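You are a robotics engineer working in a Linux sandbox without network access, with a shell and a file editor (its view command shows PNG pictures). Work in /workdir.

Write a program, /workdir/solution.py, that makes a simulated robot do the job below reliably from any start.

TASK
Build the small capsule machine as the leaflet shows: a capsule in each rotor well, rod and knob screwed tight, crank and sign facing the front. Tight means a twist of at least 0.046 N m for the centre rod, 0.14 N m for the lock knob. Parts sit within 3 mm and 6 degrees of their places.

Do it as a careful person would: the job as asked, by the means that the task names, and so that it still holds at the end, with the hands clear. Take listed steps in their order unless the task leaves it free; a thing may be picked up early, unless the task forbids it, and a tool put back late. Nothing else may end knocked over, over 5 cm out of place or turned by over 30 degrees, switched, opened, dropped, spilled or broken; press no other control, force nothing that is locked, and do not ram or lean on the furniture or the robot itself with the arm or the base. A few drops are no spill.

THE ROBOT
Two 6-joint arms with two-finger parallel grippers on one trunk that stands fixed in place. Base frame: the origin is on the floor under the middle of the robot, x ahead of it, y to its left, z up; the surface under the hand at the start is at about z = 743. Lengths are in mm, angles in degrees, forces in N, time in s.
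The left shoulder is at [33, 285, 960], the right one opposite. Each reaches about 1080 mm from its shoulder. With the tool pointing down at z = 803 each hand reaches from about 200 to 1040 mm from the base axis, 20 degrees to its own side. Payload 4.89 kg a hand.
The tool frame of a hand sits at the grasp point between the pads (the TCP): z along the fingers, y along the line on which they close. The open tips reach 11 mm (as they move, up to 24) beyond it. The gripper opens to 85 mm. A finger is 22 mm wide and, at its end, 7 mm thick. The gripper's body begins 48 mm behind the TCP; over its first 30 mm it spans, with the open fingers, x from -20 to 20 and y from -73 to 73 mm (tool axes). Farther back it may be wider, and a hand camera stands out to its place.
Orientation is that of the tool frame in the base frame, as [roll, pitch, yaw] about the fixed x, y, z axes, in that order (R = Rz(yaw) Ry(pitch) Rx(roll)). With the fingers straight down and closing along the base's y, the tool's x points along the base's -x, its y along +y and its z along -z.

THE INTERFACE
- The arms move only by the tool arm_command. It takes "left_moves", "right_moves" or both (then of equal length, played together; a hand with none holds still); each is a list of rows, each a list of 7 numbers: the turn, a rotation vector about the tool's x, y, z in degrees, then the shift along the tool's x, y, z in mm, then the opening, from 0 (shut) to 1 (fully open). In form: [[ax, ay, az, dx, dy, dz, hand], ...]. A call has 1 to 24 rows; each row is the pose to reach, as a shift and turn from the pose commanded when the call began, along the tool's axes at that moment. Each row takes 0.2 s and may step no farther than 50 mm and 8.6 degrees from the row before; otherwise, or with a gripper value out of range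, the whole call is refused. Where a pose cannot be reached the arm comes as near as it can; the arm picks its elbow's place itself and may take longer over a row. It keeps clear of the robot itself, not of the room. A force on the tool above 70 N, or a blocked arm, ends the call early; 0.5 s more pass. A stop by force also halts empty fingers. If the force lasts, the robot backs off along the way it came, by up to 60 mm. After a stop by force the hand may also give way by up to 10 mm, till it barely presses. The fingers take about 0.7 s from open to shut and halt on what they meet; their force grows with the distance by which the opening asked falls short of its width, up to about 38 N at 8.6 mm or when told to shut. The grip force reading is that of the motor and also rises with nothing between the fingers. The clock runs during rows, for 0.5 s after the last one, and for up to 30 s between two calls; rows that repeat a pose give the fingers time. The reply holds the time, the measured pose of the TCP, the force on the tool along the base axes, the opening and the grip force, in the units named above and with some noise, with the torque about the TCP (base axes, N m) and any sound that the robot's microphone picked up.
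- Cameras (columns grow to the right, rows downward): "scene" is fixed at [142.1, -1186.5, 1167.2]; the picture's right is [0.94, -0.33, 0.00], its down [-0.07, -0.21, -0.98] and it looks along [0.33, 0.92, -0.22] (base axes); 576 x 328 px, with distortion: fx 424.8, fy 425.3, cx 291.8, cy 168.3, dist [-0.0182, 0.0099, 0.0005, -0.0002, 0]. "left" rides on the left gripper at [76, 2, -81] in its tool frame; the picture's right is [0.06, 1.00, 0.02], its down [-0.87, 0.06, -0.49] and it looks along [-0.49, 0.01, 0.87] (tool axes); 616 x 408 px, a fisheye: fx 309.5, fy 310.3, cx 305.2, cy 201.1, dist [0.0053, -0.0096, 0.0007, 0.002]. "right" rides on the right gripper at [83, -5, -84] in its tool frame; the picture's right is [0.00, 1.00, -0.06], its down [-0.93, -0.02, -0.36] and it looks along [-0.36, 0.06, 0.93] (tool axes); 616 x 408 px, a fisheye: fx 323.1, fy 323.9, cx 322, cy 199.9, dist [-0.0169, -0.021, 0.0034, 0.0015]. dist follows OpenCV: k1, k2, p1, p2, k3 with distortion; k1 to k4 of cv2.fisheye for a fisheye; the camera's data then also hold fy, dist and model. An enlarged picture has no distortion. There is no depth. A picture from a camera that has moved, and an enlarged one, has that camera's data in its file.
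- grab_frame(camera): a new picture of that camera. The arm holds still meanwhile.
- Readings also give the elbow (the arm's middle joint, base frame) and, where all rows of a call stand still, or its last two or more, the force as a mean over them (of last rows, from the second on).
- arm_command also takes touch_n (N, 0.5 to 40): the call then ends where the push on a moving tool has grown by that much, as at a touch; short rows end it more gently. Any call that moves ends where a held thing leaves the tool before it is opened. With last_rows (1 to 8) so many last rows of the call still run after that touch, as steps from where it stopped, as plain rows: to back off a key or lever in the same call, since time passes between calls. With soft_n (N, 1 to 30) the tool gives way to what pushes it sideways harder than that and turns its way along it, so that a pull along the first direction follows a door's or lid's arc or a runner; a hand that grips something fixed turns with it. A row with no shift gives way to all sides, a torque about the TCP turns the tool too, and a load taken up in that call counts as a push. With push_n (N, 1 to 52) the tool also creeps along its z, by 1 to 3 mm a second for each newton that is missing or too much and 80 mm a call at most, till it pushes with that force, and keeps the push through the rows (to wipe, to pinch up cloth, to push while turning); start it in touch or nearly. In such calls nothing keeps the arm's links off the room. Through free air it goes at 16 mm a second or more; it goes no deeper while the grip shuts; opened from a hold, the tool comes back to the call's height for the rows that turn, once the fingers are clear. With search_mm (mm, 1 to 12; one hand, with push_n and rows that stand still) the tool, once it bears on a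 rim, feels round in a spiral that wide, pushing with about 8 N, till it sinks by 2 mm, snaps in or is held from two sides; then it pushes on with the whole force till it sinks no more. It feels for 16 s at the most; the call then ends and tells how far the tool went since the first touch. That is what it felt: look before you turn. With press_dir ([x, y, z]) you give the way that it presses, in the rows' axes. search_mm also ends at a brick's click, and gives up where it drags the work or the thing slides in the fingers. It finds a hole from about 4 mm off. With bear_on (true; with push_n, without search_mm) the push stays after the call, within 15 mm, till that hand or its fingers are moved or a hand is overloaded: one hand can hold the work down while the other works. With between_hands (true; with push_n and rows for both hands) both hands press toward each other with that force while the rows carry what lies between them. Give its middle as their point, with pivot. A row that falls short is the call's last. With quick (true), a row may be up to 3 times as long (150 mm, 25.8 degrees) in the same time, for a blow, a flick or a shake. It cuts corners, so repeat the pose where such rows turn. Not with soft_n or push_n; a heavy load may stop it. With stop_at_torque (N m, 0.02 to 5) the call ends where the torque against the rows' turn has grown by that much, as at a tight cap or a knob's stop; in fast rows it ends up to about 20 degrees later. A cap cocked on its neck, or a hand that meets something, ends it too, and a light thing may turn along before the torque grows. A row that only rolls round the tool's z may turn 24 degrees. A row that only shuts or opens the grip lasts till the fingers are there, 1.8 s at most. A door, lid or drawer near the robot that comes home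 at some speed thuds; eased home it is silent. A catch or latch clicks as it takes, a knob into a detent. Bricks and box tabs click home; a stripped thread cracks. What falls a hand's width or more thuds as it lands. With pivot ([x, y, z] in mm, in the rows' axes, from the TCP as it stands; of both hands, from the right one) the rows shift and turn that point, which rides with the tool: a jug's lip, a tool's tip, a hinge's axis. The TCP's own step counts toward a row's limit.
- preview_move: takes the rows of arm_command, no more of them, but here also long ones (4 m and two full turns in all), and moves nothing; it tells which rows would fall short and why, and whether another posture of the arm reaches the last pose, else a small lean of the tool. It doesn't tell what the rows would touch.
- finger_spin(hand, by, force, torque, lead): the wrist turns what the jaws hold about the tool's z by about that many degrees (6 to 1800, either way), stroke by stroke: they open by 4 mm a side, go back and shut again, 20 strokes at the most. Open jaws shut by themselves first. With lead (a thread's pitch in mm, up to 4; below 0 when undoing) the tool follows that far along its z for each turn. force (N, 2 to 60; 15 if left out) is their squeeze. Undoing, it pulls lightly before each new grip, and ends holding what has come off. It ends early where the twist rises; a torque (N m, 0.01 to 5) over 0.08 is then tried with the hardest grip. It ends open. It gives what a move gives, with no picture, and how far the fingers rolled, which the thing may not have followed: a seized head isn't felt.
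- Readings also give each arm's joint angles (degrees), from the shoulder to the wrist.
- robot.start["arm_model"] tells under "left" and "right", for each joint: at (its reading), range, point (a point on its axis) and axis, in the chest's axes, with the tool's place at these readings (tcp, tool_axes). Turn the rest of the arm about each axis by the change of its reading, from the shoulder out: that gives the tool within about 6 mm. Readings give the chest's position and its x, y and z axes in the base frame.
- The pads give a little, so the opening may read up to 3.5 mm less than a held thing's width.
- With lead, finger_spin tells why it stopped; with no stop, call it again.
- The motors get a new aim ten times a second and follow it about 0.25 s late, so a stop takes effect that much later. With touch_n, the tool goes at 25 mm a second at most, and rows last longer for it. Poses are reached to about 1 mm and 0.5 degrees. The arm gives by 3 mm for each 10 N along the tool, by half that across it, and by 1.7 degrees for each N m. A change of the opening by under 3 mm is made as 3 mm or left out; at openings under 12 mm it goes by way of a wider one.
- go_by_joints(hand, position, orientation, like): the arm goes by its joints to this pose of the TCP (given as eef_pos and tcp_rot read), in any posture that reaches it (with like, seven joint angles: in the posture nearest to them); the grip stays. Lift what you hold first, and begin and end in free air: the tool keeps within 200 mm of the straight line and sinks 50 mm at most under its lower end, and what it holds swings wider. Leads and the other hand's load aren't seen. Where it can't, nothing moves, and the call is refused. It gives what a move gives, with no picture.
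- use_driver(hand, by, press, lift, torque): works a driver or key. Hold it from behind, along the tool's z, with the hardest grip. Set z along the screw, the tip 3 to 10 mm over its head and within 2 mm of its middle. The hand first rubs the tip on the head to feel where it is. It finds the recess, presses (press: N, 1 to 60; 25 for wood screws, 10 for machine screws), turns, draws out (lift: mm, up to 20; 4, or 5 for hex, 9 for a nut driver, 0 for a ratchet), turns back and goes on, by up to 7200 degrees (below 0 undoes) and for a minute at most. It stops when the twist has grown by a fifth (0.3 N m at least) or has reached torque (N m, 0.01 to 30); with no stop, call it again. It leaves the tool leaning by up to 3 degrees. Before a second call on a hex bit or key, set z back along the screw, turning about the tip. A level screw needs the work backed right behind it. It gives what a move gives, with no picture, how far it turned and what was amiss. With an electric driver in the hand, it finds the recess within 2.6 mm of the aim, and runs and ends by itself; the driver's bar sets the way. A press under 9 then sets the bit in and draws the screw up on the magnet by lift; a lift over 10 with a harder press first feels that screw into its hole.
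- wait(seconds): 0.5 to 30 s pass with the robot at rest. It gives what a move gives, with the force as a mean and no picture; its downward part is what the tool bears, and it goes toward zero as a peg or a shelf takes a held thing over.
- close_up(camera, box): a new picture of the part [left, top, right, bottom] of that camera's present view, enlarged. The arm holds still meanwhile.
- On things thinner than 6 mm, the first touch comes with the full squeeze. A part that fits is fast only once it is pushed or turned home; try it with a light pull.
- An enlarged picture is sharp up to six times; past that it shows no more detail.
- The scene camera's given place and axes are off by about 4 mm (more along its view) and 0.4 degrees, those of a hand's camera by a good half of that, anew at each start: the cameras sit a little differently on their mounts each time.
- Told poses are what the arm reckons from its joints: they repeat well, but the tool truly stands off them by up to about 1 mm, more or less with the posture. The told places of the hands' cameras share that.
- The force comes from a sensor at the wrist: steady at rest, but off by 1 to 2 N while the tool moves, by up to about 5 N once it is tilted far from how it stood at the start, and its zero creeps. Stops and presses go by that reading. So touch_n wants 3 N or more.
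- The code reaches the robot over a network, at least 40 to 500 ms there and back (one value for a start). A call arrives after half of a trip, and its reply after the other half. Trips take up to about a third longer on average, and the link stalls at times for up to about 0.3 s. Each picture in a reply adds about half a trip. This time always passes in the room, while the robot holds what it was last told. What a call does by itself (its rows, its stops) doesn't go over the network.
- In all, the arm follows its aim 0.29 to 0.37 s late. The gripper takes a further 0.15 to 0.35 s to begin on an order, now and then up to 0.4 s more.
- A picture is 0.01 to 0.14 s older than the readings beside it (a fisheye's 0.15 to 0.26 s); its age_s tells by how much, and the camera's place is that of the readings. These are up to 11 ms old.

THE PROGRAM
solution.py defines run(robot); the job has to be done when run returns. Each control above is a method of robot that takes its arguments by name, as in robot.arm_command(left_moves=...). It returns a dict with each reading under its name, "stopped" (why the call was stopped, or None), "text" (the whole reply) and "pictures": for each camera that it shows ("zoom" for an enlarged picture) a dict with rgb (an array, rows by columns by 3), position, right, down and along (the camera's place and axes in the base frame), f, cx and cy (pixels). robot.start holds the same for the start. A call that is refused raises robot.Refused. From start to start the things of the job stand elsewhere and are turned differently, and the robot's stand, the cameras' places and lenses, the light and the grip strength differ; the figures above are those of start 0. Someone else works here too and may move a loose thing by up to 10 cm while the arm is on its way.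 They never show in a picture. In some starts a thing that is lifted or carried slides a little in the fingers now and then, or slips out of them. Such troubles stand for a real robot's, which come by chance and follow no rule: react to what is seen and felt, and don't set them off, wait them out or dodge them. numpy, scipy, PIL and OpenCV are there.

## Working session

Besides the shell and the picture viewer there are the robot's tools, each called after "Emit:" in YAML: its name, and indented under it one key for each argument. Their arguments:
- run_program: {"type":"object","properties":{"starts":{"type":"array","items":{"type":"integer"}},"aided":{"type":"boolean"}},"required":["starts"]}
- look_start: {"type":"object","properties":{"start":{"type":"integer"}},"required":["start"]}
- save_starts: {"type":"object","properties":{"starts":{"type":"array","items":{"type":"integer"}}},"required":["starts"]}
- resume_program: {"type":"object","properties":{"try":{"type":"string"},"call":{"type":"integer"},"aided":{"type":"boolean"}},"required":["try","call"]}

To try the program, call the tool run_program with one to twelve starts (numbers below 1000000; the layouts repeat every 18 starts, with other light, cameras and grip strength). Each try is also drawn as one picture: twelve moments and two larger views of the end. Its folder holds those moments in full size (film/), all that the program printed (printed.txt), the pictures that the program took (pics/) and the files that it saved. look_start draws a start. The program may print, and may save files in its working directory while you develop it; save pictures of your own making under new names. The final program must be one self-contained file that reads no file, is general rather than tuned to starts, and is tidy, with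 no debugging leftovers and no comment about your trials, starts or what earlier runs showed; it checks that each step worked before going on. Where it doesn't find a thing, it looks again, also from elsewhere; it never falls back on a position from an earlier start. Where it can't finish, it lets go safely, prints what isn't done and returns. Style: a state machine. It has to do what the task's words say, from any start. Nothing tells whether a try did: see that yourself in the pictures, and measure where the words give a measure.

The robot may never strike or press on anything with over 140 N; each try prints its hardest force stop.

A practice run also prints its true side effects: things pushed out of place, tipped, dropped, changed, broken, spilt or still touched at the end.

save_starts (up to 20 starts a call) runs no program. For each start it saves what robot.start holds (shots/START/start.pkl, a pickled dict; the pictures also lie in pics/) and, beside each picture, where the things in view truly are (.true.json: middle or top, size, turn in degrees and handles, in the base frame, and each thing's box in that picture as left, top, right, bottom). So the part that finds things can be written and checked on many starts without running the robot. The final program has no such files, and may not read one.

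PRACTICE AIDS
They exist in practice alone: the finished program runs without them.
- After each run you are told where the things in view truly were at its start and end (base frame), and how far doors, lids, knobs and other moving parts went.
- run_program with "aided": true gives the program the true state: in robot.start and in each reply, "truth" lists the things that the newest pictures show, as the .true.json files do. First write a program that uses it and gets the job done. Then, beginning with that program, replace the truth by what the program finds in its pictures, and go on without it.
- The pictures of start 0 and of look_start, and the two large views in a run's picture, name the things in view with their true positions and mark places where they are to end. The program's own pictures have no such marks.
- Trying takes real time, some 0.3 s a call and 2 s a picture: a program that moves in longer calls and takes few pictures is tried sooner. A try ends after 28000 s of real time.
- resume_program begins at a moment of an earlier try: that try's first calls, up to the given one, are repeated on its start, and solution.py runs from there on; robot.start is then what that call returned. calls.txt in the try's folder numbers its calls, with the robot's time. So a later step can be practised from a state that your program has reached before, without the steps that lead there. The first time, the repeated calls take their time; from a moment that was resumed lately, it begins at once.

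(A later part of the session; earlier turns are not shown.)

```bash
cd /workdir && cat src/b_parts.py src/c_arm.py
```

```text
# ---------------------------------------------------------------- the kit
# Sizes are nominal: the kit's common scale is measured. In every part's frame z is up and -y is the front.

@dataclass(frozen=True, eq=False)
class Grasp:
    """The pose of the finger tips in a part's frame, the width between the pads and a cost."""

    tips: np.ndarray
    width: float
    cost: float

    def hold(self, scale):
        """The part's pose in the tool frame."""
        tips = pose(self.tips[:3, 3] * scale, self.tips[:3, :3])
        return shift(z=tip_reach(self.width * scale)) @ inverse(tips)


def pinches(centre, closing, width, depth, leans=(0,), turns=(0,), tilt=0, cost=0.0):
    """Grasps from above on a part that is tilted about its x, leaning about the closing line, repeated round its z."""
    grasps = []
    for lean, sign, angle in itertools.product(leans, (1, -1), turns):
        along, across = -(turn(closing, lean) @ turn(X, -tilt))[:3, 2], sign * closing
        tips = pose(np.array(centre) + along * depth, np.c_[np.cross(across, along), across, along])
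        grasps.append(Grasp(turn(Z, angle) @ tips, width, cost + abs(lean) / 10))
    return grasps


ROUND = range(0, 180, 30)
SQUARE = (0, 90, 180, 270)
DECK = 85.0
WELLS = 31.0 * ring(4)


def bored(diameter, ends, bore):
    return Disc(diameter, ends).minus(Disc(bore, ends))


SHAPES = {
    "housing": Shape(
        Block(116, 116, (DECK, 91)).minus(Block(107.1, 107.1, (DECK, 91))),
        Block(115, 115, (3, DECK)).minus(Block(58.4, (-57.5, -6), (6, 33))),
        Block(14, 14, (DECK, 101.2)), Disc(5.8, (101.2, 112)), Block(66, (-65.6, -57.5), (33, 36)),
        *[Block((28.8 * side, 33 * side), (-65.6, -57.5), (36, 78.5)) for side in (-1, 1)],
        *[Block((23 * side, 28.8 * side), (-65.6, -62.8), (36, 78.5)) for side in (-1, 1)]),
    "plate": Shape(Block(56, (-4, 0), (1.5, 52)), Disc(36, (-8, -4), (0, 0, 30), axis=1),
                   Block(32, (-21.5, -8), (26, 34))),
    "scoop": Shape(Block(56, 68, (0, 24)).minus(Block(50, 62, (3, 24)))),
    "rotor": Shape(Disc(98, (0, 12)).minus(Block(14.6, 14.6, (0, 12)), *[Disc(29.8, (0, 12), at) for at in WELLS]),
                   Disc(26, (12, 30)).minus(Block(14.6, 14.6, (12, 30)))),
    "rod": Shape(Disc(12, (0, 80.7)).minus(Disc(6.6, (0, 12))), Disc(5.6, (80.7, 92.7))),
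    "capsule": Shape(Ball(28, (0, 0, 14))),
    "guard": Shape(bored(47.7, (0, 4), 13), bored(21.9, (4, 20), 13)),
    "hopper": Shape(Block(106.1, 106.1, (0, 85.2)).minus(Block(100.1, 100.1, (0, 85.2))), clear=True),
    "cover": Shape(Block(112.2, 112.2, (6, 10)).minus(Disc(13, (6, 10))), bored(26, (10, 22), 13),
                   Block(99, 99, (0, 6)).minus(Block(93, 93, (0, 6))),
                   Block(68.2, (36.5, 47.5), (10, 20)).minus(Block(60.8, (40.1, 43.9), (10, 20)))),
    "knob": Shape(Disc(29, (0, 18.5)).minus(Disc(6.6, (0, 10))), Dome(8, (0, 0, 17))),
    "sign": Shape(Block(60, 3.1, (0, 50))),
    "sign holder": Shape(Block(170, 60, (0, 16)).minus(Block((9, 71), 4.5, (4, 16)), Block((-71, -9), 4.5, (4, 16)))),
    "capsule holder": Shape(Block(205, 50, (0, 16))),
    "leaflet": Shape(Block(430, 4, (0, 305))),
}

# How many there are of each loose thing, the easiest to find first.
KIT = {"cover": 1, "rotor": 1, "scoop": 1, "guard": 1, "capsule holder": 1, "sign holder": 1, "capsule": 4, "knob": 1,
       "hopper": 1, "plate": 1, "sign": 1, "rod": 1}


@dataclass(frozen=True)
class Colour:
    """A range of hues and strengths of View.tint."""

    hue: float
    leeway: float
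    least: float
    most: float


TEAL, WHITE, PRINTED = Colour(178, 25, 35, 200), Colour(0, 180, 0, 14), Colour(0, 180, 35, 200)
COLOURS = {"housing": TEAL, "cover": TEAL, "knob": WHITE, "scoop": Colour(-52, 25, 55, 200),
           "rotor": Colour(-84, 14, 50, 200), "guard": Colour(68, 25, 30, 200), "capsule": Colour(-130, 35, 15, 70)}

# The turns at which a part has much the same outline, and the small shapes and coloured patches that tell them apart.
LOOK_ALIKE = {"housing": SQUARE, "cover": SQUARE, "plate": SQUARE, "scoop": (0, 90), "sign": SQUARE,
              "rod": (0, 180)}
TELLTALES = {"rod": [Shape(Disc(12, (0, 12))), Shape(Disc(5.6, (80.7, 92.7)))], "knob": [Shape(Disc(6.6, (0, 0.5)))]}
PATCHES = {"housing": [(Block((24 * side, 32 * side), (-66, -65.8), (38, 77)), WHITE) for side in (-1, 1)]
           + [(Block((29.5 * side, 32.5 * side), (-65, -59), (78.6, 78.8)), WHITE) for side in (-1, 1)],
           "cover": [(Block(62, (37.5, 46.5), (20.1, 20.3)), WHITE)],
           "sign": [(Block(46, (-1.9, -1.7), (20, 44)), PRINTED), (Block(46, (1.7, 1.9), (20, 44)), WHITE)]}

# How parts lie on the table, as tilts about their x: the usual one first, and those that look alike in pairs.
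EITHER_FACE = (0, 180)
TILTS = {"plate": [(53, 134), (90,), (-90,)], "scoop": [EITHER_FACE], "rotor": [EITHER_FACE], "rod": [(90,), (0,)],
         "guard": [EITHER_FACE, (129,)], "hopper": [(0,), (90,)], "cover": [EITHER_FACE],
         "knob": [EITHER_FACE, (90,)], "sign": [(90, -90)]}

# The level tops on which a part may land, and the places of parts in their holders.
TOPS = {"capsule holder": 16, "sign holder": 16, "housing": DECK, "rotor": 12, "cover": 10}
HOLDERS = {"capsule": ("capsule holder", [(way * x, 0, 8) for x in (44, 6, -32, -70) for way in (1, -1)]),
           "rod": ("capsule holder", [(-82, 0, 4), (82, 0, 4)]), "sign": ("sign holder", [(-42, 0, 4), (42, 0, 4)])}

ASLANT = (-20, 20)
GRASPS = {
    "housing": pinches((0, 0, 95), X, 14, 6, turns=(0, 90)),
    "plate": [*pinches((0, -4, 43), Y, 8, 6), *pinches((0, -2, 44), X, 56, 7, (0, -15, -30, -53, -75), cost=2),
              *pinches((0, -2, 13), X, 56, 6, (0, -22, -44), tilt=90, cost=6),
              *pinches((0, -17, 30), X, 32, 7, tilt=-90, cost=6)],
    "scoop": [*pinches((0, -25, 16), X, 56, 6, (20, 30), (0, 180)), *pinches((0, 0, 16), X, 56, 8, cost=4),
              *pinches((0, 0, 16), Y, 68, 8, (0, *ASLANT), cost=4),
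              *pinches((0, 16, 6), X, 56, 5, (0, *ASLANT), (0, 180), tilt=180)],
    "rotor": [*pinches((0, 0, 23), X, 26, 8, turns=ROUND), *pinches((0, 0, 24), X, 26, 6, ASLANT, ROUND),
              *pinches((45, 0, 5), X, 8.5, 4, turns=SQUARE, tilt=180)],
    "rod": [*pinches((0, 0, 64), X, 12, 12, turns=ROUND), *pinches((0, 0, 18), X, 12, 5.5, tilt=90),
            *pinches((0, 0, 18), X, 12, 2, ASLANT, tilt=90)],
    "capsule": [*pinches((0, 0, 14), X, 28, 4.5, turns=range(0, 180, 15)),
                *pinches((0, 0, 14), X, 28, 4.5, (*ASLANT, -40, 40), ROUND)],
    "guard": [*pinches((0, 0, 15), X, 22, 6, turns=ROUND), *pinches((0, 0, 15), X, 22, 5, ASLANT, ROUND),
              *pinches((0, 0, 2), X, 47.7, 5, turns=ROUND, tilt=180),
              *pinches((0, 0, 2), X, 47.7, 5, (0, *ASLANT), tilt=129)],
    "hopper": pinches((0, 51.55, 73), Y, 3, 13, (0, *ASLANT, -40, 40), SQUARE),
    "cover": [*pinches((0, 0, 17), X, 26, 5, turns=ROUND), *pinches((0, 0, 19), X, 26, 3.5, ASLANT, ROUND),
              *pinches((0, 48, 3), Y, 3, 1.9, turns=SQUARE, tilt=180)],
    "knob": [*pinches((0, 0, 11), X, 29, 7, turns=ROUND), *pinches((0, 0, 12), X, 29, 6, ASLANT, ROUND),
             *pinches((0, 0, 4), X, 29, 4, turns=ROUND, tilt=180),
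             *pinches((0, 0, 2), X, 29, 6, (0, *ASLANT), tilt=90)],
    "sign": [*pinches((0, 0, 42), Y, 3, 9, (0, *ASLANT)),
             *[grasp for tilt in (90, -90) for off in (0, 11, -11, 22, -22)
               for grasp in pinches((0, 0, 14 + off / 2), X, 60, 1.0, tilt=tilt, cost=abs(off) / 10)
               + pinches((off * 0.8, 0, 25), Z, 50, 1.0, tilt=tilt, cost=2 + abs(off) / 10)]],
}


@dataclass(frozen=True)
class Step:
    """One part of the leaflet: its seat on the part under it, and its way there (offsets from the seat)."""

    part: str
    base: str
    seats: tuple
    turns: tuple
    way: tuple
    spare: float = 0.0  # how far short of the way's end the fingers may let go
    torque: float = 0.0  # the least twist that counts as tight, N m


ANY_TURN = tuple(range(0, 360, 15))
STEPS = (
    Step("plate", "housing", ((0, -58.3, 36),), (0,), ((0, -1.5, 65), (0, -1.5, 47), (0, 0, 44), (0, 0, 20)), spare=8),
    Step("scoop", "housing", ((0, -41.2, 6),), (0, 180), ((0, -86, 5), (0, -56, 1.3), (0, -8, 1.3)), spare=10),
    Step("rotor", "housing", ((0, 0, DECK),), SQUARE, ((0, 0, 38), (0, 0, 22), (0, 0, 0))),
    Step("rod", "housing", ((0, 0, 103),), ANY_TURN, ((0, 0, 22), (0, 0, 15), (0, 0, 5)), torque=0.046),
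    *[Step("capsule", "rotor", tuple(WELLS), ANY_TURN, ((0, 0, 40), (0, 0, 20), (0, 0, 4)), spare=4)] * 4,
    Step("guard", "housing", ((0, 0, 115),), ANY_TURN, ((0, 0, 92), (0, 0, 85), (0, 0, 3)), spare=6),
    Step("hopper", "housing", ((0, 0, DECK),), SQUARE, ((0, 0, 125), (0, 0, 16), (0, 0, 9), (0, 0, 0))),
    Step("cover", "hopper", ((0, 0, 79.2),), (0,), ((0, 0, 42), (0, 0, 30), (0, 0, 0))),
    Step("knob", "housing", ((0, 0, 186.5),), ANY_TURN, ((0, 0, 21), (0, 0, 14), (0, 0, 5)), torque=0.14),
    Step("sign", "cover", ((0, 42, 10),), (0,), ((0, 0, 22), (0, 0, 13), (0, 0, 0))),
)


# ---------------------------------------------------------------- the arms

FULL_WIDTH = 85.0
ROLL_LIMIT = 166.0
POINTING_DOWN = turn(Y, 180)


def tip_reach(width):
    """How far the finger tips stand beyond the TCP at an opening."""
    return min(23.8, np.sqrt(57.0 ** 2 - (width / 2 - 5) ** 2) - 32.0)


@functools.lru_cache(maxsize=None)
def hand_shape(width, lens):
    """The gripper with its camera and brackets, in the tool frame."""
    half, tip, (x, y, z) = width / 2, tip_reach(width), lens
    solids = [Block(40, 140, (-95, -48)), Disc(76, (-200, -95)), Block((-58, -30), 40, (-120, -82)),
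              Block((x - 14, x + 25), (y - 20, y + 20), (z - 35, z - 1)), Block((36, x), 16, (-125, z - 12))]
    for side in (-1, 1):
        for across, inner, outer, back, front in ((22, half, half + 8, 38, 0), (16, half + 8, half + 14, 38, 5),
                                                  (36, half, half + 34, 58, 38),
                                                  (38, min(half, 9), half / 2 + 54, 76, 58)):
            solids.append(Block(across, (side * inner, side * outer), (tip - back, tip - front)))
    return Shape(*solids)


def beads(a, b, radius):
    count = 2 + int(length(b - a) / 35)
    return np.c_[np.linspace(a, b, count), np.full(count, radius)]


class Hand:
    """One arm: its readings, the pose it was last sent to, its reach and the room it takes up."""

    def __init__(self, name, start, picture):
        self.name, self.other = name, None
        self.load, self.hold, self.least_width = None, np.eye(4), 0.0
        self.read(start)
        self.rest()
        self.opening = self.width
        self.lens = Lens(picture)
        self.told_mount = inverse(self.pose) @ camera_pose(picture)
        self.mount_error = np.eye(4)

        model, chest = start["arm_model"][name], pose(start["chest position"], np.array(start["chest axes"]).T)
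        points, axes = carry(chest, model["point"]), np.array(model["axis"]) @ chest[:3, :3].T
        tool = chest @ pose(model["tcp"], np.array(model["tool_axes"]).T)
        self.base = points[0]
        self.hand_length = (tool[:3, 3] - points[5]) @ tool[:3, 2]
        wrist = tool[:3, 3] - self.hand_length * tool[:3, 2]
        self.offset = (wrist - self.base) @ axes[1]
        self.upper, self.fore, self.neck = (length(np.cross(b - a, axes[1])) for a, b in
                                            ((points[1], points[3]), (points[3], points[4]), (points[4], wrist)))

    def read(self, reply):
        axes = Rotation.from_euler("xyz", reply[self.name + "_tcp_rot"], degrees=True).as_matrix()
        self.pose = pose(reply[self.name + "_eef_pos"], axes)
        self.width = float(np.clip(reply[self.name + "_gripper_width"], 0, FULL_WIDTH))
        self.force = np.array(reply[self.name + "_ft_force"])
        self.torque = np.array(reply[self.name + "_ft_torque"])
        if self.load is not None:
            self.load.pose = self.pose @ self.hold

    def take(self, load, hold):
        self.load, self.hold, self.least_width = load, hold, max(1.0, self.width - 3.5)

    def rest(self):
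        """The robot has chosen the commanded pose itself: it is about where the tool stands."""
        self.aim, self.arrivals = self.pose, 1

    def arrive(self, goal):
        """The joints stop a little off their aim, now this way and now that: the mean tells the aim."""
        self.arrivals = 1 if apart(goal, self.pose)[0] > 1.5 else min(self.arrivals + 1, 6)
        self.aim = blend(goal, self.pose, 1 / self.arrivals) if length(self.force) < 8 else goal

    @property
    def mount(self):
        return self.told_mount @ self.mount_error

    def body(self, tool=None, width=None):
        shape = hand_shape(round(self.width if width is None else width), tuple(np.round(self.told_mount[:3, 3])))
        return Body(shape, self.pose if tool is None else tool)

    def wrist_axes(self, tool):
        """The wrist's centre, the normal of the arm's plane and the way from the forearm's end to the wrist."""
        wrist = tool[:3, 3] - self.hand_length * tool[:3, 2]
        out = wrist - self.base
        angle = np.arctan2(out[1], out[0]) - np.arcsin(np.clip(self.offset / length(out[:2]), -1, 1))
        normal = np.array([-np.sin(angle), np.cos(angle), 0.0])
        return wrist, normal, unit(np.cross(tool[:3, 2], normal))

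    def roll(self, tool):
        """The last joint's angle: zero with the camera under the forearm."""
        back = -self.wrist_axes(tool)[2]
        return -heading((back @ tool[:3, 0], back @ tool[:3, 1]))

    def rolled(self, tool, roll):
        return tool @ turn(Z, roll - self.roll(tool))

    def stretch(self, tool):
        wrist, _, neck = self.wrist_axes(tool)
        return length(wrist - self.neck * neck - self.base) / (self.upper + self.fore)

    def reaches(self, tool, reserve=0.0):
        wrist, normal, _ = self.wrist_axes(tool)
        return (0.255 + 0.003 * reserve < self.stretch(tool) < 0.985 - 0.001 * reserve
                and length((wrist - self.base)[:2]) > 225 + 3 * reserve
                and abs(tool[:3, 2] @ normal) < 0.9 and abs(self.roll(tool)) < ROLL_LIMIT - reserve)

    def links(self, tool=None):
        """Balls (x, y, z, radius) that cover the upper arm, the forearm and the wrist."""
        tool = self.pose if tool is None else tool
        wrist, normal, neck = self.wrist_axes(tool)
        knuckle, side = wrist - self.neck * neck, self.offset * normal
        end = knuckle - side
        span, along = length(end - self.base), unit(end - self.base)
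        reach = (span ** 2 + self.upper ** 2 - self.fore ** 2) / (2 * span)
        elbow = self.base + along * reach + np.cross(along, normal) * np.sqrt(max(self.upper ** 2 - reach ** 2, 0))
        return (beads(self.base + side, elbow + side, 68), beads(elbow, end, 52),
                np.vstack([beads(end - 0.1 * side, knuckle, 50), beads(knuckle - 15 * neck, wrist, 48),
                           beads(wrist - 20 * tool[:3, 2], wrist + 50 * tool[:3, 2], 46)]))

    def looking(self, target, distance, azimuth, dip):
        """The tool pose at which the camera looks at the target along an azimuth, dipping below the level."""
        slant = np.degrees(np.arctan2(-self.mount[0, 2], self.mount[2, 2]))
        tool = turn(Z, azimuth) @ turn(Y, dip + slant - 90) @ POINTING_DOWN
        camera = tool @ self.mount
        return pose(target - distance * camera[:3, 2] - camera[:3, 3]) @ tool

    def path(self, start, goal, step=45.0, turn_step=8.0):
        """Poses along a straight line, rolling the way round that the last joint allows."""
        tilt = np.cross(start[:3, 2], goal[:3, 2])
        angle = np.degrees(np.arctan2(length(tilt), start[:3, 2] @ goal[:3, 2]))
        rolls = self.roll(start), self.roll(goal)
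        count = 1
        while True:
            poses = [self.rolled(pose(start[:3, 3] + share * (goal[:3, 3] - start[:3, 3]),
                                      (turn(unit(tilt), share * angle) @ start)[:3, :3]),
                                 rolls[0] + share * (rolls[1] - rolls[0]))
                     for share in np.arange(1, count + 1) / count]
            worst = np.max([apart(a, b) for a, b in zip([start] + poses, poses)] / np.array([step, turn_step]))
            worst = max(worst, abs(rolls[1] - rolls[0]) / count / 90)
            if worst <= 1 or count > 200:
                return poses
            count = int(np.ceil(count * worst))


class Trouble(Exception):
    """A step cannot go on as planned."""


class Rig:
    """The robot's controls, in terms of poses in the base frame."""

    def __init__(self, robot):
        self.robot = robot
        self.hands = [Hand(name, robot.start, robot.start["pictures"][name]) for name in HANDS]
        self.hands[1].other, self.hands[0].other = self.hands

    def call(self, control, **arguments):
        try:
            reply = getattr(self.robot, control)(**arguments)
        except self.robot.Refused as refusal:
            raise Trouble(f"{control} was refused: {refusal}") from refusal
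        for hand in self.hands:
            if hand.name + "_eef_pos" in reply:
                hand.read(reply)
        return reply

    def follow(self, hand, poses, **options):
        """Play the poses as rows; the result is why the robot stopped early, or None."""
        for first in range(0, len(poses), 24):
            steps = [inverse(hand.aim) @ goal for goal in poses[first:first + 24]]
            rows = [[*map(float, (*rotation_vector(s), *s[:3, 3], hand.opening / FULL_WIDTH))] for s in steps]
            reply = self.call("arm_command", **{hand.name + "_moves": rows}, **options)
            if hand.load is not None and hand.width < hand.least_width:
                lost, hand.load = hand.load, None
                hand.rest()
                raise Trouble(f"the {lost.name} slipped out of the fingers")
            if reply["stopped"] or "push_n" in options:
                hand.rest()
                return reply["stopped"]
            hand.aim = hand.aim @ steps[-1]
        hand.arrive(poses[-1])
        return None

    def slide(self, hand, *goals, step=40.0, settle=2, **options):
        starts = (hand.aim, *goals)
        poses = [p for a, b in zip(starts, goals) for p in hand.path(a, b, step)]
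        return self.follow(hand, poses + [goals[-1]] * settle, **options)

    def feel(self, hand, *goals, step=4.0, force=4.0):
        """Move slowly, and stop at a touch."""
        return self.slide(hand, *goals, step=step, settle=1, touch_n=force)

    def set_jaws(self, hand, width):
        hand.opening = float(np.clip(width, 0, FULL_WIDTH))
        self.follow(hand, [hand.aim])

    def frame(self, hand):
        picture = self.call("grab_frame", camera=hand.name)["pictures"][hand.name]
        return View(picture, hand, self.hands)

    def close_up(self, hand, centre, radius):
        """An enlarged picture of a ball of space."""
        whole = hand.lens
        local = carry(inverse(hand.pose @ hand.mount), centre)
        half = float(np.clip(whole.f[0] * np.arctan2(radius, length(local)), whole.size[0] / 12, 200))
        u, v = np.clip(whole.pixels(local), half, whole.size - half)
        box = [int(u - half), int(v - half), int(u + half), int(v + half)]
        return View(self.call("close_up", camera=hand.name, box=box)["pictures"]["zoom"], hand, self.hands)
```

```bash
cd /workdir && cat src/d_vision.py src/z_dev.py build.py
```

```text
# ---------------------------------------------------------------- pictures

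def camera_pose(picture):
    axes = np.array([picture["right"], picture["down"], picture["along"]], float).T
    return pose(picture["position"], Rotation.from_matrix(axes).as_matrix())


class Lens:
    def __init__(self, picture):
        self.f = np.array([picture["f"], picture.get("fy", picture["f"])])
        self.centre = np.array([picture["cx"], picture["cy"]])
        self.size = np.array(picture["rgb"].shape[1::-1])
        self.fisheye = picture["dist"] if picture.get("model") == "fisheye" else None

    def pixels(self, local):
        if self.fisheye is None:
            return self.centre + self.f * local[..., :2] / np.maximum(local[..., 2:], 1.0)
        off = np.maximum(np.hypot(local[..., 0], local[..., 1]), 1e-9)
        angle = np.arctan2(off, local[..., 2])
        bent = angle * np.polyval([*self.fisheye[::-1], 1.0], angle ** 2)
        return self.centre + self.f * local[..., :2] * (bent / off)[..., None]


EDGE_BINS = 12


def slope_products(image):
    du, dv = (cv2.Scharr(image, cv2.CV_32F, *order, scale=1 / 32) for order in ((1, 0), (0, 1)))
    return [cv2.transform(product, np.ones((1, 3))) for product in (du * du, dv * dv, du * dv)]


class View:
    """A picture from a hand's camera, with the grippers as they stood."""

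    def __init__(self, picture, hand, hands):
        self.rgb, self.lens, self.hand = picture["rgb"], Lens(picture), hand
        self.pose = camera_pose(picture) @ hand.mount_error
        fingers = Shape(hand.body().shape.solids[0], *hand.body().shape.solids[5:])
        self.screens = [Body(fingers, hand.pose)] + [h.body() for h in hands if h is not hand]
        self.edge_maps = {}

    @property
    def eye(self):
        return self.pose[:3, 3]

    def pixels(self, points):
        return self.lens.pixels(carry(inverse(self.pose), points))

    def grain(self, point):
        """Millimetres to a pixel at a point."""
        return length(point - self.eye) / self.lens.f[0]

    def shows(self, points, screens=()):
        pixels = self.pixels(points)
        shown = ((pixels > 3) & (pixels < self.lens.size - 4)).all(-1)
        if self.lens.fisheye is not None:
            shown &= length(pixels - self.lens.centre) < 0.48 * self.lens.size[0]
        rays = unit(points - self.eye)
        for screen in dict.fromkeys((*self.screens, *screens)):
            if (length(np.cross(rays[shown], screen.middle - self.eye)) < screen.radius).any():
                shown[shown] = ~screen.hides(points[shown], self.eye)
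        return shown

    def edges(self, body, screens=()):
        """The body's edge points that show, with their tangents, in the body's frame."""
        rows = body.shape.edges(body.local(self.eye))
        return rows[self.shows(body.world(rows[:, :3]), [s for s in screens if s is not body])]

    def normals(self, points, tangents):
        along = self.pixels(points + 0.1 * tangents) - self.pixels(points)
        return unit(np.c_[-along[:, 1], along[:, 0]])

    def clear(self):
        """One at the pixels that lie in the lens's circle and show no gripper, zero elsewhere."""
        mask = np.zeros(self.rgb.shape[:2], np.float32)
        cv2.circle(mask, tuple(map(int, self.lens.centre)), int(0.49 * self.lens.size[0]), 1, -1)
        for screen in self.screens:
            for solid in screen.shape.solids:
                cv2.fillConvexPoly(mask, cv2.convexHull(np.int32(self.pixels(screen.world(solid.skin(20))))), 0)
        return cv2.erode(mask, np.ones((9, 9)), borderValue=0)

    @property
    def tones(self):
        """The picture on a scale on which an edge is about as strong in shade as in light."""
        return 100 * np.log(self.rgb.astype(np.float32) + 25)

    def smooth(self):
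        return cv2.GaussianBlur(self.tones, (0, 0), 0.9)

    def tint(self):
        """Red and blue against green at each pixel, with the colour cast taken out."""
        tint = self.smooth[..., [0, 2]] - self.smooth[..., [1]]
        bright, white = tint[::3, ::3][self.rgb[::3, ::3].min(-1) > 90], np.zeros(2)
        for _ in range(4):
            near = length(bright - white) < 11
            white = bright[near].mean(0) if near.sum() > 50 else white
        return (tint - white).astype(np.float32)

    def noise(self):
        blurred = cv2.blur(self.smooth, (1, 5))
        return max(0.3, float(np.median(length(blurred[:, 1:] - blurred[:, :-1]))))

    def nearest_edges(self, pixels, normals, reach):
        """Across each point, the offset in pixels to the likeliest edge, and how clear that edge is."""
        offsets = np.arange(-reach - 1, reach + 1.01, 0.5)
        profile = 0
        for aside in range(-2, 3):
            at = (pixels + aside * normals[:, ::-1] * (1, -1))[:, None] + offsets[:, None] * normals[:, None]
            profile = profile + cv2.remap(self.smooth, at.astype(np.float32), None, cv2.INTER_LINEAR,
                                          borderMode=cv2.BORDER_REPLICATE) / 5
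        slope = length(profile[:, 2:] - profile[:, :-2]) / self.noise
        before, here, after, offsets = slope[:, :-2], slope[:, 1:-1], slope[:, 2:], offsets[2:-2]
        merit = ((here >= before) & (here > after)) * here / (here + 10) * np.exp(-(offsets / reach) ** 2)
        best = np.arange(len(pixels)), merit.argmax(1)
        between = 0.5 * (before[best] - after[best]) / np.minimum(before[best] - 2 * here[best] + after[best], -1e-6)
        clarity = np.clip((here[best] - 2) / 3, 0, 1) * (merit[best] > 0)
        return offsets[best[1]] + 0.5 * np.clip(between, -0.5, 0.5), clarity

    def edge_map(self, shrink, spread):
        """For each direction, how well each pixel of the shrunken picture suits an edge across it, in percent."""
        if (shrink, spread) not in self.edge_maps:
            small = cv2.resize(self.tones, None, fx=1 / shrink, fy=1 / shrink, interpolation=cv2.INTER_AREA)
            uu, vv, uv = slope_products(cv2.GaussianBlur(small, (0, 0), 0.6))
            direction, power = 0.5 * np.arctan2(2 * uv, uu - vv), uu + vv
            strength = power / (power + max(6.0, 5 * np.median(power)))
            maps = [strength * np.cos(direction - np.float32(np.pi * i / EDGE_BINS)) ** 12 for i in range(EDGE_BINS)]
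            if spread:
                patch = cv2.getStructuringElement(cv2.MORPH_ELLIPSE, (2 * spread + 1,) * 2)
                maps = [cv2.dilate(m, patch) for m in maps]
            maps = np.array([cv2.GaussianBlur(m, (0, 0), 0.7 + 0.3 * spread) for m in maps])
            self.edge_maps[shrink, spread] = np.rint(100 * (maps - 0.6 * maps.mean(0))).astype(np.int8)
        return self.edge_maps[shrink, spread]


def lookup(image, pixels, *layer):
    rows, columns = image.shape[-2:]
    u, v = np.moveaxis(np.rint(pixels).astype(int), -1, 0)
    return image[(*layer, np.clip(v, 0, rows - 1), np.clip(u, 0, columns - 1))]


def thinned(rows, count):
    return rows[np.linspace(0, len(rows) - 1, min(count, len(rows))).astype(int)]


def edge_support(views, body, offsets, tolerance, screens=()):
    """How well the pictures bear out the body's edges at each of the offsets, within a tolerance in mm."""
    total, weight = np.zeros(len(offsets)), 0.2
    for view in views:
        rows = view.edges(body, screens)
        if len(rows) < 12:
            continue
        slack = tolerance / view.grain(body.middle)
        shrink = int(np.clip(slack / 1.5, 1, 4))
        share, rows = min(1.0, len(rows) / (2 * body.radius)), thinned(rows, 90)
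        points = body.world(rows[:, :3])
        normals = view.normals(points, rows[:, 3:] @ body.pose[:3, :3].T)
        bins = np.rint(np.arctan2(normals[:, 1], normals[:, 0]) / np.pi * EDGE_BINS).astype(int) % EDGE_BINS
        pixels = (view.pixels(points + offsets[:, None]) + 0.5) / shrink - 0.5
        total += share * lookup(view.edge_map(shrink, int(np.clip(slack / shrink - 0.5, 0, 3))), pixels, bins).mean(1)
        weight += share
    return total / weight / 100


def grid(reach, step, first=X, second=Y):
    ticks = np.arange(-round(reach / step), round(reach / step) + 1) * step
    return np.array([a * first + b * second for a in ticks for b in ticks if np.hypot(a, b) <= reach + 0.1])


def about(point, rotation):
    return pose(point) @ rotation @ pose(-point)


# ---------------------------------------------------------------- fitting shapes to pictures

class Freedom:
    """A small unknown motion that some bodies and views share.

    The spread is that of three shifts, three turns and the scale; each member has a frame in which they count.
    """

    def __init__(self, frames, spread):
        self.frames, self.spread, self.value = frames, spread, np.zeros(7)

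    def stiffness(self):
        return np.maximum(np.r_[self.spread, np.zeros(7 - len(self.spread))], 1e-4) ** -2.0

    def move_to(self, value):
        step = twist(value) @ inverse(twist(self.value))
        for member, frame in self.frames.items():
            member.pose = frame @ step @ inverse(frame) @ member.pose
            if isinstance(member, Body) and len(self.spread) == 7:
                member.scale *= 1 + value[6] - self.value[6]
        self.value = value


def free(body, spread, riders=()):
    return Freedom(dict.fromkeys((body, *riders), pose(body.middle)), spread)


FINE = (2.5, 1.6, 1.0, 0.6, 0.5)


def fit(views, bodies, freedoms, screens=(), reaches=FINE):
    """Use the freedoms to lay the bodies' edges on those in the pictures; gives the share of edges found."""
    prior = np.concatenate([f.stiffness() for f in freedoms])

    def measure(view, body, rows, reach):
        points = body.world(rows[:, :3])
        pixels, normals = view.pixels(points), view.normals(points, rows[:, 3:] @ body.pose[:3, :3].T)
        grain = view.grain(body.middle)
        window = max(2.0, reach / grain)
        offsets, clarity = view.nearest_edges(pixels, normals, window)
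        gain = np.stack([((view.pixels(points + 0.01 * axis) - pixels) * normals).sum(1) / 0.01
                         for axis in (X, Y, Z)], 1)
        jacobian = np.zeros((len(points), len(freedoms), 7))
        for (i, freedom), (member, sign) in itertools.product(enumerate(freedoms), ((body, 1), (view, -1))):
            if member in freedom.frames:
                axes, lever = freedom.frames[member][:3, :3], points - freedom.frames[member][:3, 3]
                growth = (gain * (points - body.pose[:3, 3])).sum(1) * (len(freedom.spread) == 7)
                jacobian[:, i] += sign * np.c_[gain @ axes, np.radians(np.cross(lever, gain) @ axes), growth]
        error = np.hypot(0.7, 0.25 / grain)
        return np.c_[offsets / error, clarity, np.full(len(points), 0.3 * window / error),
                     jacobian.reshape(len(points), -1) / error]

    for round_, reach in enumerate(reaches):
        if round_ in (0, 2):
            shown = [(view, body, view.edges(body, (*bodies, *screens))) for view in views for body in bodies]
        table = [measure(view, body, rows, reach) for view, body, rows in shown if len(rows)]
        if not table:
            return 0.0
        table = np.vstack(table)
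        (offsets, clarity, softness), jacobian = table[:, :3].T, table[:, 3:]
        values = np.concatenate([f.value for f in freedoms])
        change = np.zeros(len(values))
        for _ in range(8):
            weights = clarity / (1 + ((offsets - jacobian @ change) / softness) ** 2) ** 2
            change = np.linalg.solve(jacobian.T @ (jacobian * weights[:, None]) + np.diag(prior),
                                     jacobian.T @ (weights * offsets) - prior * values)
        for freedom, value in zip(freedoms, (values + change).reshape(-1, 7)):
            freedom.move_to(value)
    found = (clarity > 0.3) & (np.abs(offsets - jacobian @ change) < 1.7 * softness)
    return found.sum() / max(20, len(found))


def search(views, bodies, freedom, guesses, offsets, screens=(), tolerance=1.2, tries=3, may_stay=False):
    """Fit from the most promising guesses for a freedom, each at its best offset; gives the share found."""
    sign, trials, results = 1 if bodies[0] in freedom.frames else -1, [], []
    axes = next(iter(freedom.frames.values()))[:3, :3]
    for guess in guesses:
        freedom.move_to(np.r_[guess, np.zeros(7 - len(guess))])
        support = sum(body.radius * edge_support(views, body, offsets, tolerance, screens) for body in bodies)
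        trials.append((support.max(), freedom.value + np.r_[sign * offsets[support.argmax()] @ axes, 0, 0, 0, 0]))
    starts = [value for _, value in sorted(trials, key=lambda trial: -trial[0])[:tries]]
    for value in [np.zeros(7)] * may_stay + starts:
        freedom.move_to(value)
        found = fit(views, bodies, [freedom], screens, np.geomspace(1.5 * tolerance, 0.5, 5))
        results.append((found * (1 if value.any() else 1.1), freedom.value))
    share, value = max(results, key=lambda result: result[0])
    freedom.move_to(value)
    return share


def turns_about(axis, angles):
    return [np.r_[0, 0, 0, angle * axis] for angle in angles]


def lock_on(view, bodies, centre, screens, reach, ranges, angles):
    """Shift and turn a view till it agrees with the bodies; gives that freedom and the share found."""
    freedom = Freedom({view: pose(centre)}, (9, 9, 9, 0.3, 0.3, 9))
    guesses = [np.r_[farther * unit(view.eye - centre), 0, 0, angle] for farther in ranges for angle in angles]
    return freedom, search([view], bodies, freedom, guesses, grid(reach, 1.0, *view.pose[:3, :2].T), screens, tries=4)


# ======== development harness
import pickle, time, traceback
np.set_printoptions(precision=2, suppress=True, linewidth=200)
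_LOG = []; _KEEP = []; _N = [0, 0.0, time.time()]; _JOB = []; _TRUTH = {}
NAMES = {'machine housing': 'housing', 'prize scoop': 'scoop', 'coin plate': 'plate', 'capsule rotor': 'rotor', 'mini capsule': 'capsule', 'rotor guard': 'guard', 'capsule hopper': 'hopper', 'hopper cover': 'cover', 'header sign': 'sign', 'centre rod': 'rod', 'lock knob': 'knob', 'slotted holder': 'sign holder', 'capsule holder': 'capsule holder', 'leaflet': 'leaflet'}
def _fmt(a):
    if isinstance(a, (float, np.floating)): return f'{a:.3f}' if abs(a) < 2 else f'{a:.1f}'
    if isinstance(a, dict): return '{' + ' '.join(f'{k}:{_fmt(v)}' for k, v in a.items()) + '}'
    if isinstance(a, np.ndarray): return '[' + ' '.join(f'{v:.2f}' for v in a.ravel()) + ']'
    if isinstance(a, (list, tuple)): return '(' + ' '.join(map(_fmt, a)) + ')'
    return str(a)
def log(*a):
    line = f'{_N[0]:3d} {_N[1]:5.0f}s {time.time() - _N[2]:4.0f}r ' + ' '.join(map(_fmt, a))
    _LOG.append(line)
    if not _JOB: print(line)
def delta(a, b):
    d = inverse(a) @ b
    return np.r_[d[:3, 3], rotation_vector(d)]
def overlay(view, bodies, screens=()):
    im = np.ascontiguousarray(view.rgb).copy()
    for i, b in enumerate(bodies):
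        for u in view.pixels(b.world(view.edges(b, screens)[:, :3])):
            cv2.circle(im, tuple(np.round(u * 16).astype(int).tolist()), 12, (255, 0, 0) if i == len(bodies) - 1 else (0, 255, 0), -1, cv2.LINE_AA, 4)
    return im[::-1, ::-1]
def shot(tag, views, bodies, screens=()):
    if _JOB: cv2.imwrite(f'o{_N[0]:03d}_{tag}.jpg', np.hstack([cv2.resize(overlay(v, bodies, screens), (616, 616)) for v in views])[..., ::-1])
def keep(tag, views):
    if not _JOB: return
    job = _JOB[0]
    _KEEP.append(dict(tag=tag, call=_N[0], views=[dict(pic={k: v for k, v in w.picture.items() if k != 'rgb'}, jpg=cv2.imencode('.jpg', w.rgb, [cv2.IMWRITE_JPEG_QUALITY, 97, cv2.IMWRITE_JPEG_SAMPLING_FACTOR, cv2.IMWRITE_JPEG_SAMPLING_FACTOR_444])[1], hand=w.hand.name, hands=w.hands_state) for w in views],
                      things=[(t.name, t.pose.copy(), t.scale, t in job.room.machine, bool(job.plan) and t is job.part) for t in job.room.things], table=job.room.table,
                      mounts=[h.mount_error.copy() for h in job.rig.hands], truth=_TRUTH.get('last')))
_view_init = View.__init__
def _vi(self, picture, hand, hands):
    _view_init(self, picture, hand, hands); self.picture = picture; self.hands_state = [(h.pose.copy(), h.width) for h in hands]
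View.__init__ = _vi
_call = Rig.call
def _c(self, control, **kw):
    _N[0] += 1
    r = _call(self, control, **kw)
    _N[1] = r.get('clock', _N[1])
    if r.get('truth'): _TRUTH['last'] = r['truth']
    extra = [l.replace('the force on the tool changed by as much as was asked; the commanded pose now lies on the row\'s line, as far along as the tool got', 'touch') for l in r['text'].split('\n') if not l.startswith(('left_', 'right_', 'chest', 'clock', 'left joints', 'right joints', 'taken', 'head pan')) and 'of its own' not in l]
    if extra: log('   >', control, extra)
    return r
Rig.call = _c
def truth_body(t, scale):
    name = NAMES[t['name']]; shape = SHAPES[name]
    F = pose(t['centre']) @ turn(Z, t['yaw']) @ turn(X, t['tilt'])
    if name == 'leaflet':
        return Body(shape, F @ shift(0, -t['size'][1] / 2 + 3, -t['size'][2] / 2) @ turn(X, -25), t['size'][0] / 430, name)
    mid = {'housing': (0, -3.8, 56.4), 'plate': (0, -11, 26), 'knob': (0, 0, 10.5), 'rod': (0, 0, 46.8)}.get(name, shape.middle)
    return Body(shape, F @ pose(-np.array(mid) * scale), scale, name)
def audit(job):
    log('things', ' '.join(f"{t.name.replace(' ', '_')}:{t.middle[0]:.0f},{t.middle[1]:.0f},{t.middle[2] - job.room.table:.0f}/{heading(t.pose[:3, 0]):.0f}" for t in job.room.things if t not in job.room.machine))
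    if not _JOB: return
    ims = [cv2.resize(overlay(v, job.room.things, job.room.things), (616, 408)) for v in job.views[-8:]]
    cv2.imwrite(f'survey{_N[0]:03d}.jpg', np.vstack([np.hstack(ims[i:i + 2]) for i in range(0, len(ims) - 1, 2)])[..., ::-1])
import io
_STATES = []
def _named(job):
    d = {('shape', k): v for k, v in SHAPES.items()}; d['robot'] = job.rig.robot; d['job'] = job
    d.update({('step', i): v for i, v in enumerate(STEPS)}); d.update({('state', v.name): v for v in State})
    d.update({('grasp', k, i): g for k, v in GRASPS.items() for i, g in enumerate(v)})
    d.update({('class', k): v for k, v in globals().items() if isinstance(v, type) and v.__module__ == Job.__module__})
    return d
def mark(job):
    log('--', job.state.name, job.steps[0].part if job.steps else '')
    if not _JOB: return
    ids = {id(v): k for k, v in _named(job).items()}; f = io.BytesIO()
    class P(pickle.Pickler):
        def persistent_id(self, o): return 'view' if isinstance(o, View) else ids.get(id(o))
    P(f).dump({k: v for k, v in job.__dict__.items() if k != 'handlers'}); _STATES.append((_N[0], job.state.name, f.getvalue()))
def restore(job, blob):
    named = _named(job)
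    class U(pickle.Unpickler):
        def persistent_load(self, k): return named.get(k)
    job.__dict__.update(U(io.BytesIO(blob)).load())
    r = job.room; r.__dict__.setdefault('misses', [])
    if r.borders is not None and len(r.borders) == 3: r.borders = np.vstack([r.borders, (0, 0, 0, 700) - r.borders[0]])
def run(robot):
    if RESUME:
        import base64, zlib, types
        first, _N[0], blob = pickle.loads(zlib.decompress(base64.b64decode(RESUME)))
        start = dict(first['start'], pictures={h: dict(p, rgb=np.zeros((408, 616, 3), np.uint8)) for h, p in first['pics'].items()})
        job = Job(types.SimpleNamespace(start=start)); job.rig.robot = robot; restore(job, blob); _KEEP.append(first)
    else:
        job = Job(robot)
        _KEEP.append(dict(tag='start', start={k: v for k, v in robot.start.items() if k != 'pictures'}, pics={h: {k: v for k, v in robot.start['pictures'][h].items() if k != 'rgb'} for h in HANDS}))
    _JOB.append(job); _N[2] = time.time()
    if ONLY is not None: job.steps = [s for s in job.steps if s.part in ONLY]
    try:
        job.run()
    except Exception:
        log(traceback.format_exc()); print(traceback.format_exc()[-300:])
    log('end; left to do:', [s.part for s in job.steps], 'cpu', time.process_time())
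    open('log.txt', 'w').write('\n'.join(_LOG) + '\n')
    pickle.dump(_KEEP, open('keep.pkl', 'wb')); pickle.dump(_STATES, open('states.pkl', 'wb'))
"""build.py [final | offline | only=a,b | resume=RUNDIR:CALL | extra=FILE]: joins src/ into solution.py (and dev/sol.py)."""
import glob,sys,pickle,zlib,base64
fs=sorted(glob.glob('/workdir/src/[a-y]_*.py')); src=''.join(open(f).read() for f in fs)
opt=dict(a.split('=') for a in sys.argv if '=' in a); resume=None
if 'resume' in opt:
    d,n=opt['resume'].split(':'); d=glob.glob(f'/workdir/runs/{d}*')[0]
    st=[s for s in pickle.load(open(d+'/states.pkl','rb')) if s[0]==int(n)][0]; print('resume',d,st[:2])
    resume=base64.b64encode(zlib.compress(pickle.dumps((pickle.load(open(d+'/keep.pkl','rb'))[0],st[0],st[2])))).decode()
dev=src+f"\nONLY = {opt['only'].split(',') if 'only' in opt else None}\nRESUME = {resume!r}\n"+open('/workdir/src/z_dev.py').read()
open('/workdir/dev/sol.py','w').write(dev)
if 'extra' in opt: dev+=open(opt['extra']).read()
if 'final' in sys.argv: out=''.join(l for l in src.splitlines(True) if not l.rstrip().endswith('#D'))
else: out=dev
if 'offline' not in sys.argv: open('/workdir/solution.py','w').write(out)
compile(out,'solution.py','exec')
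```

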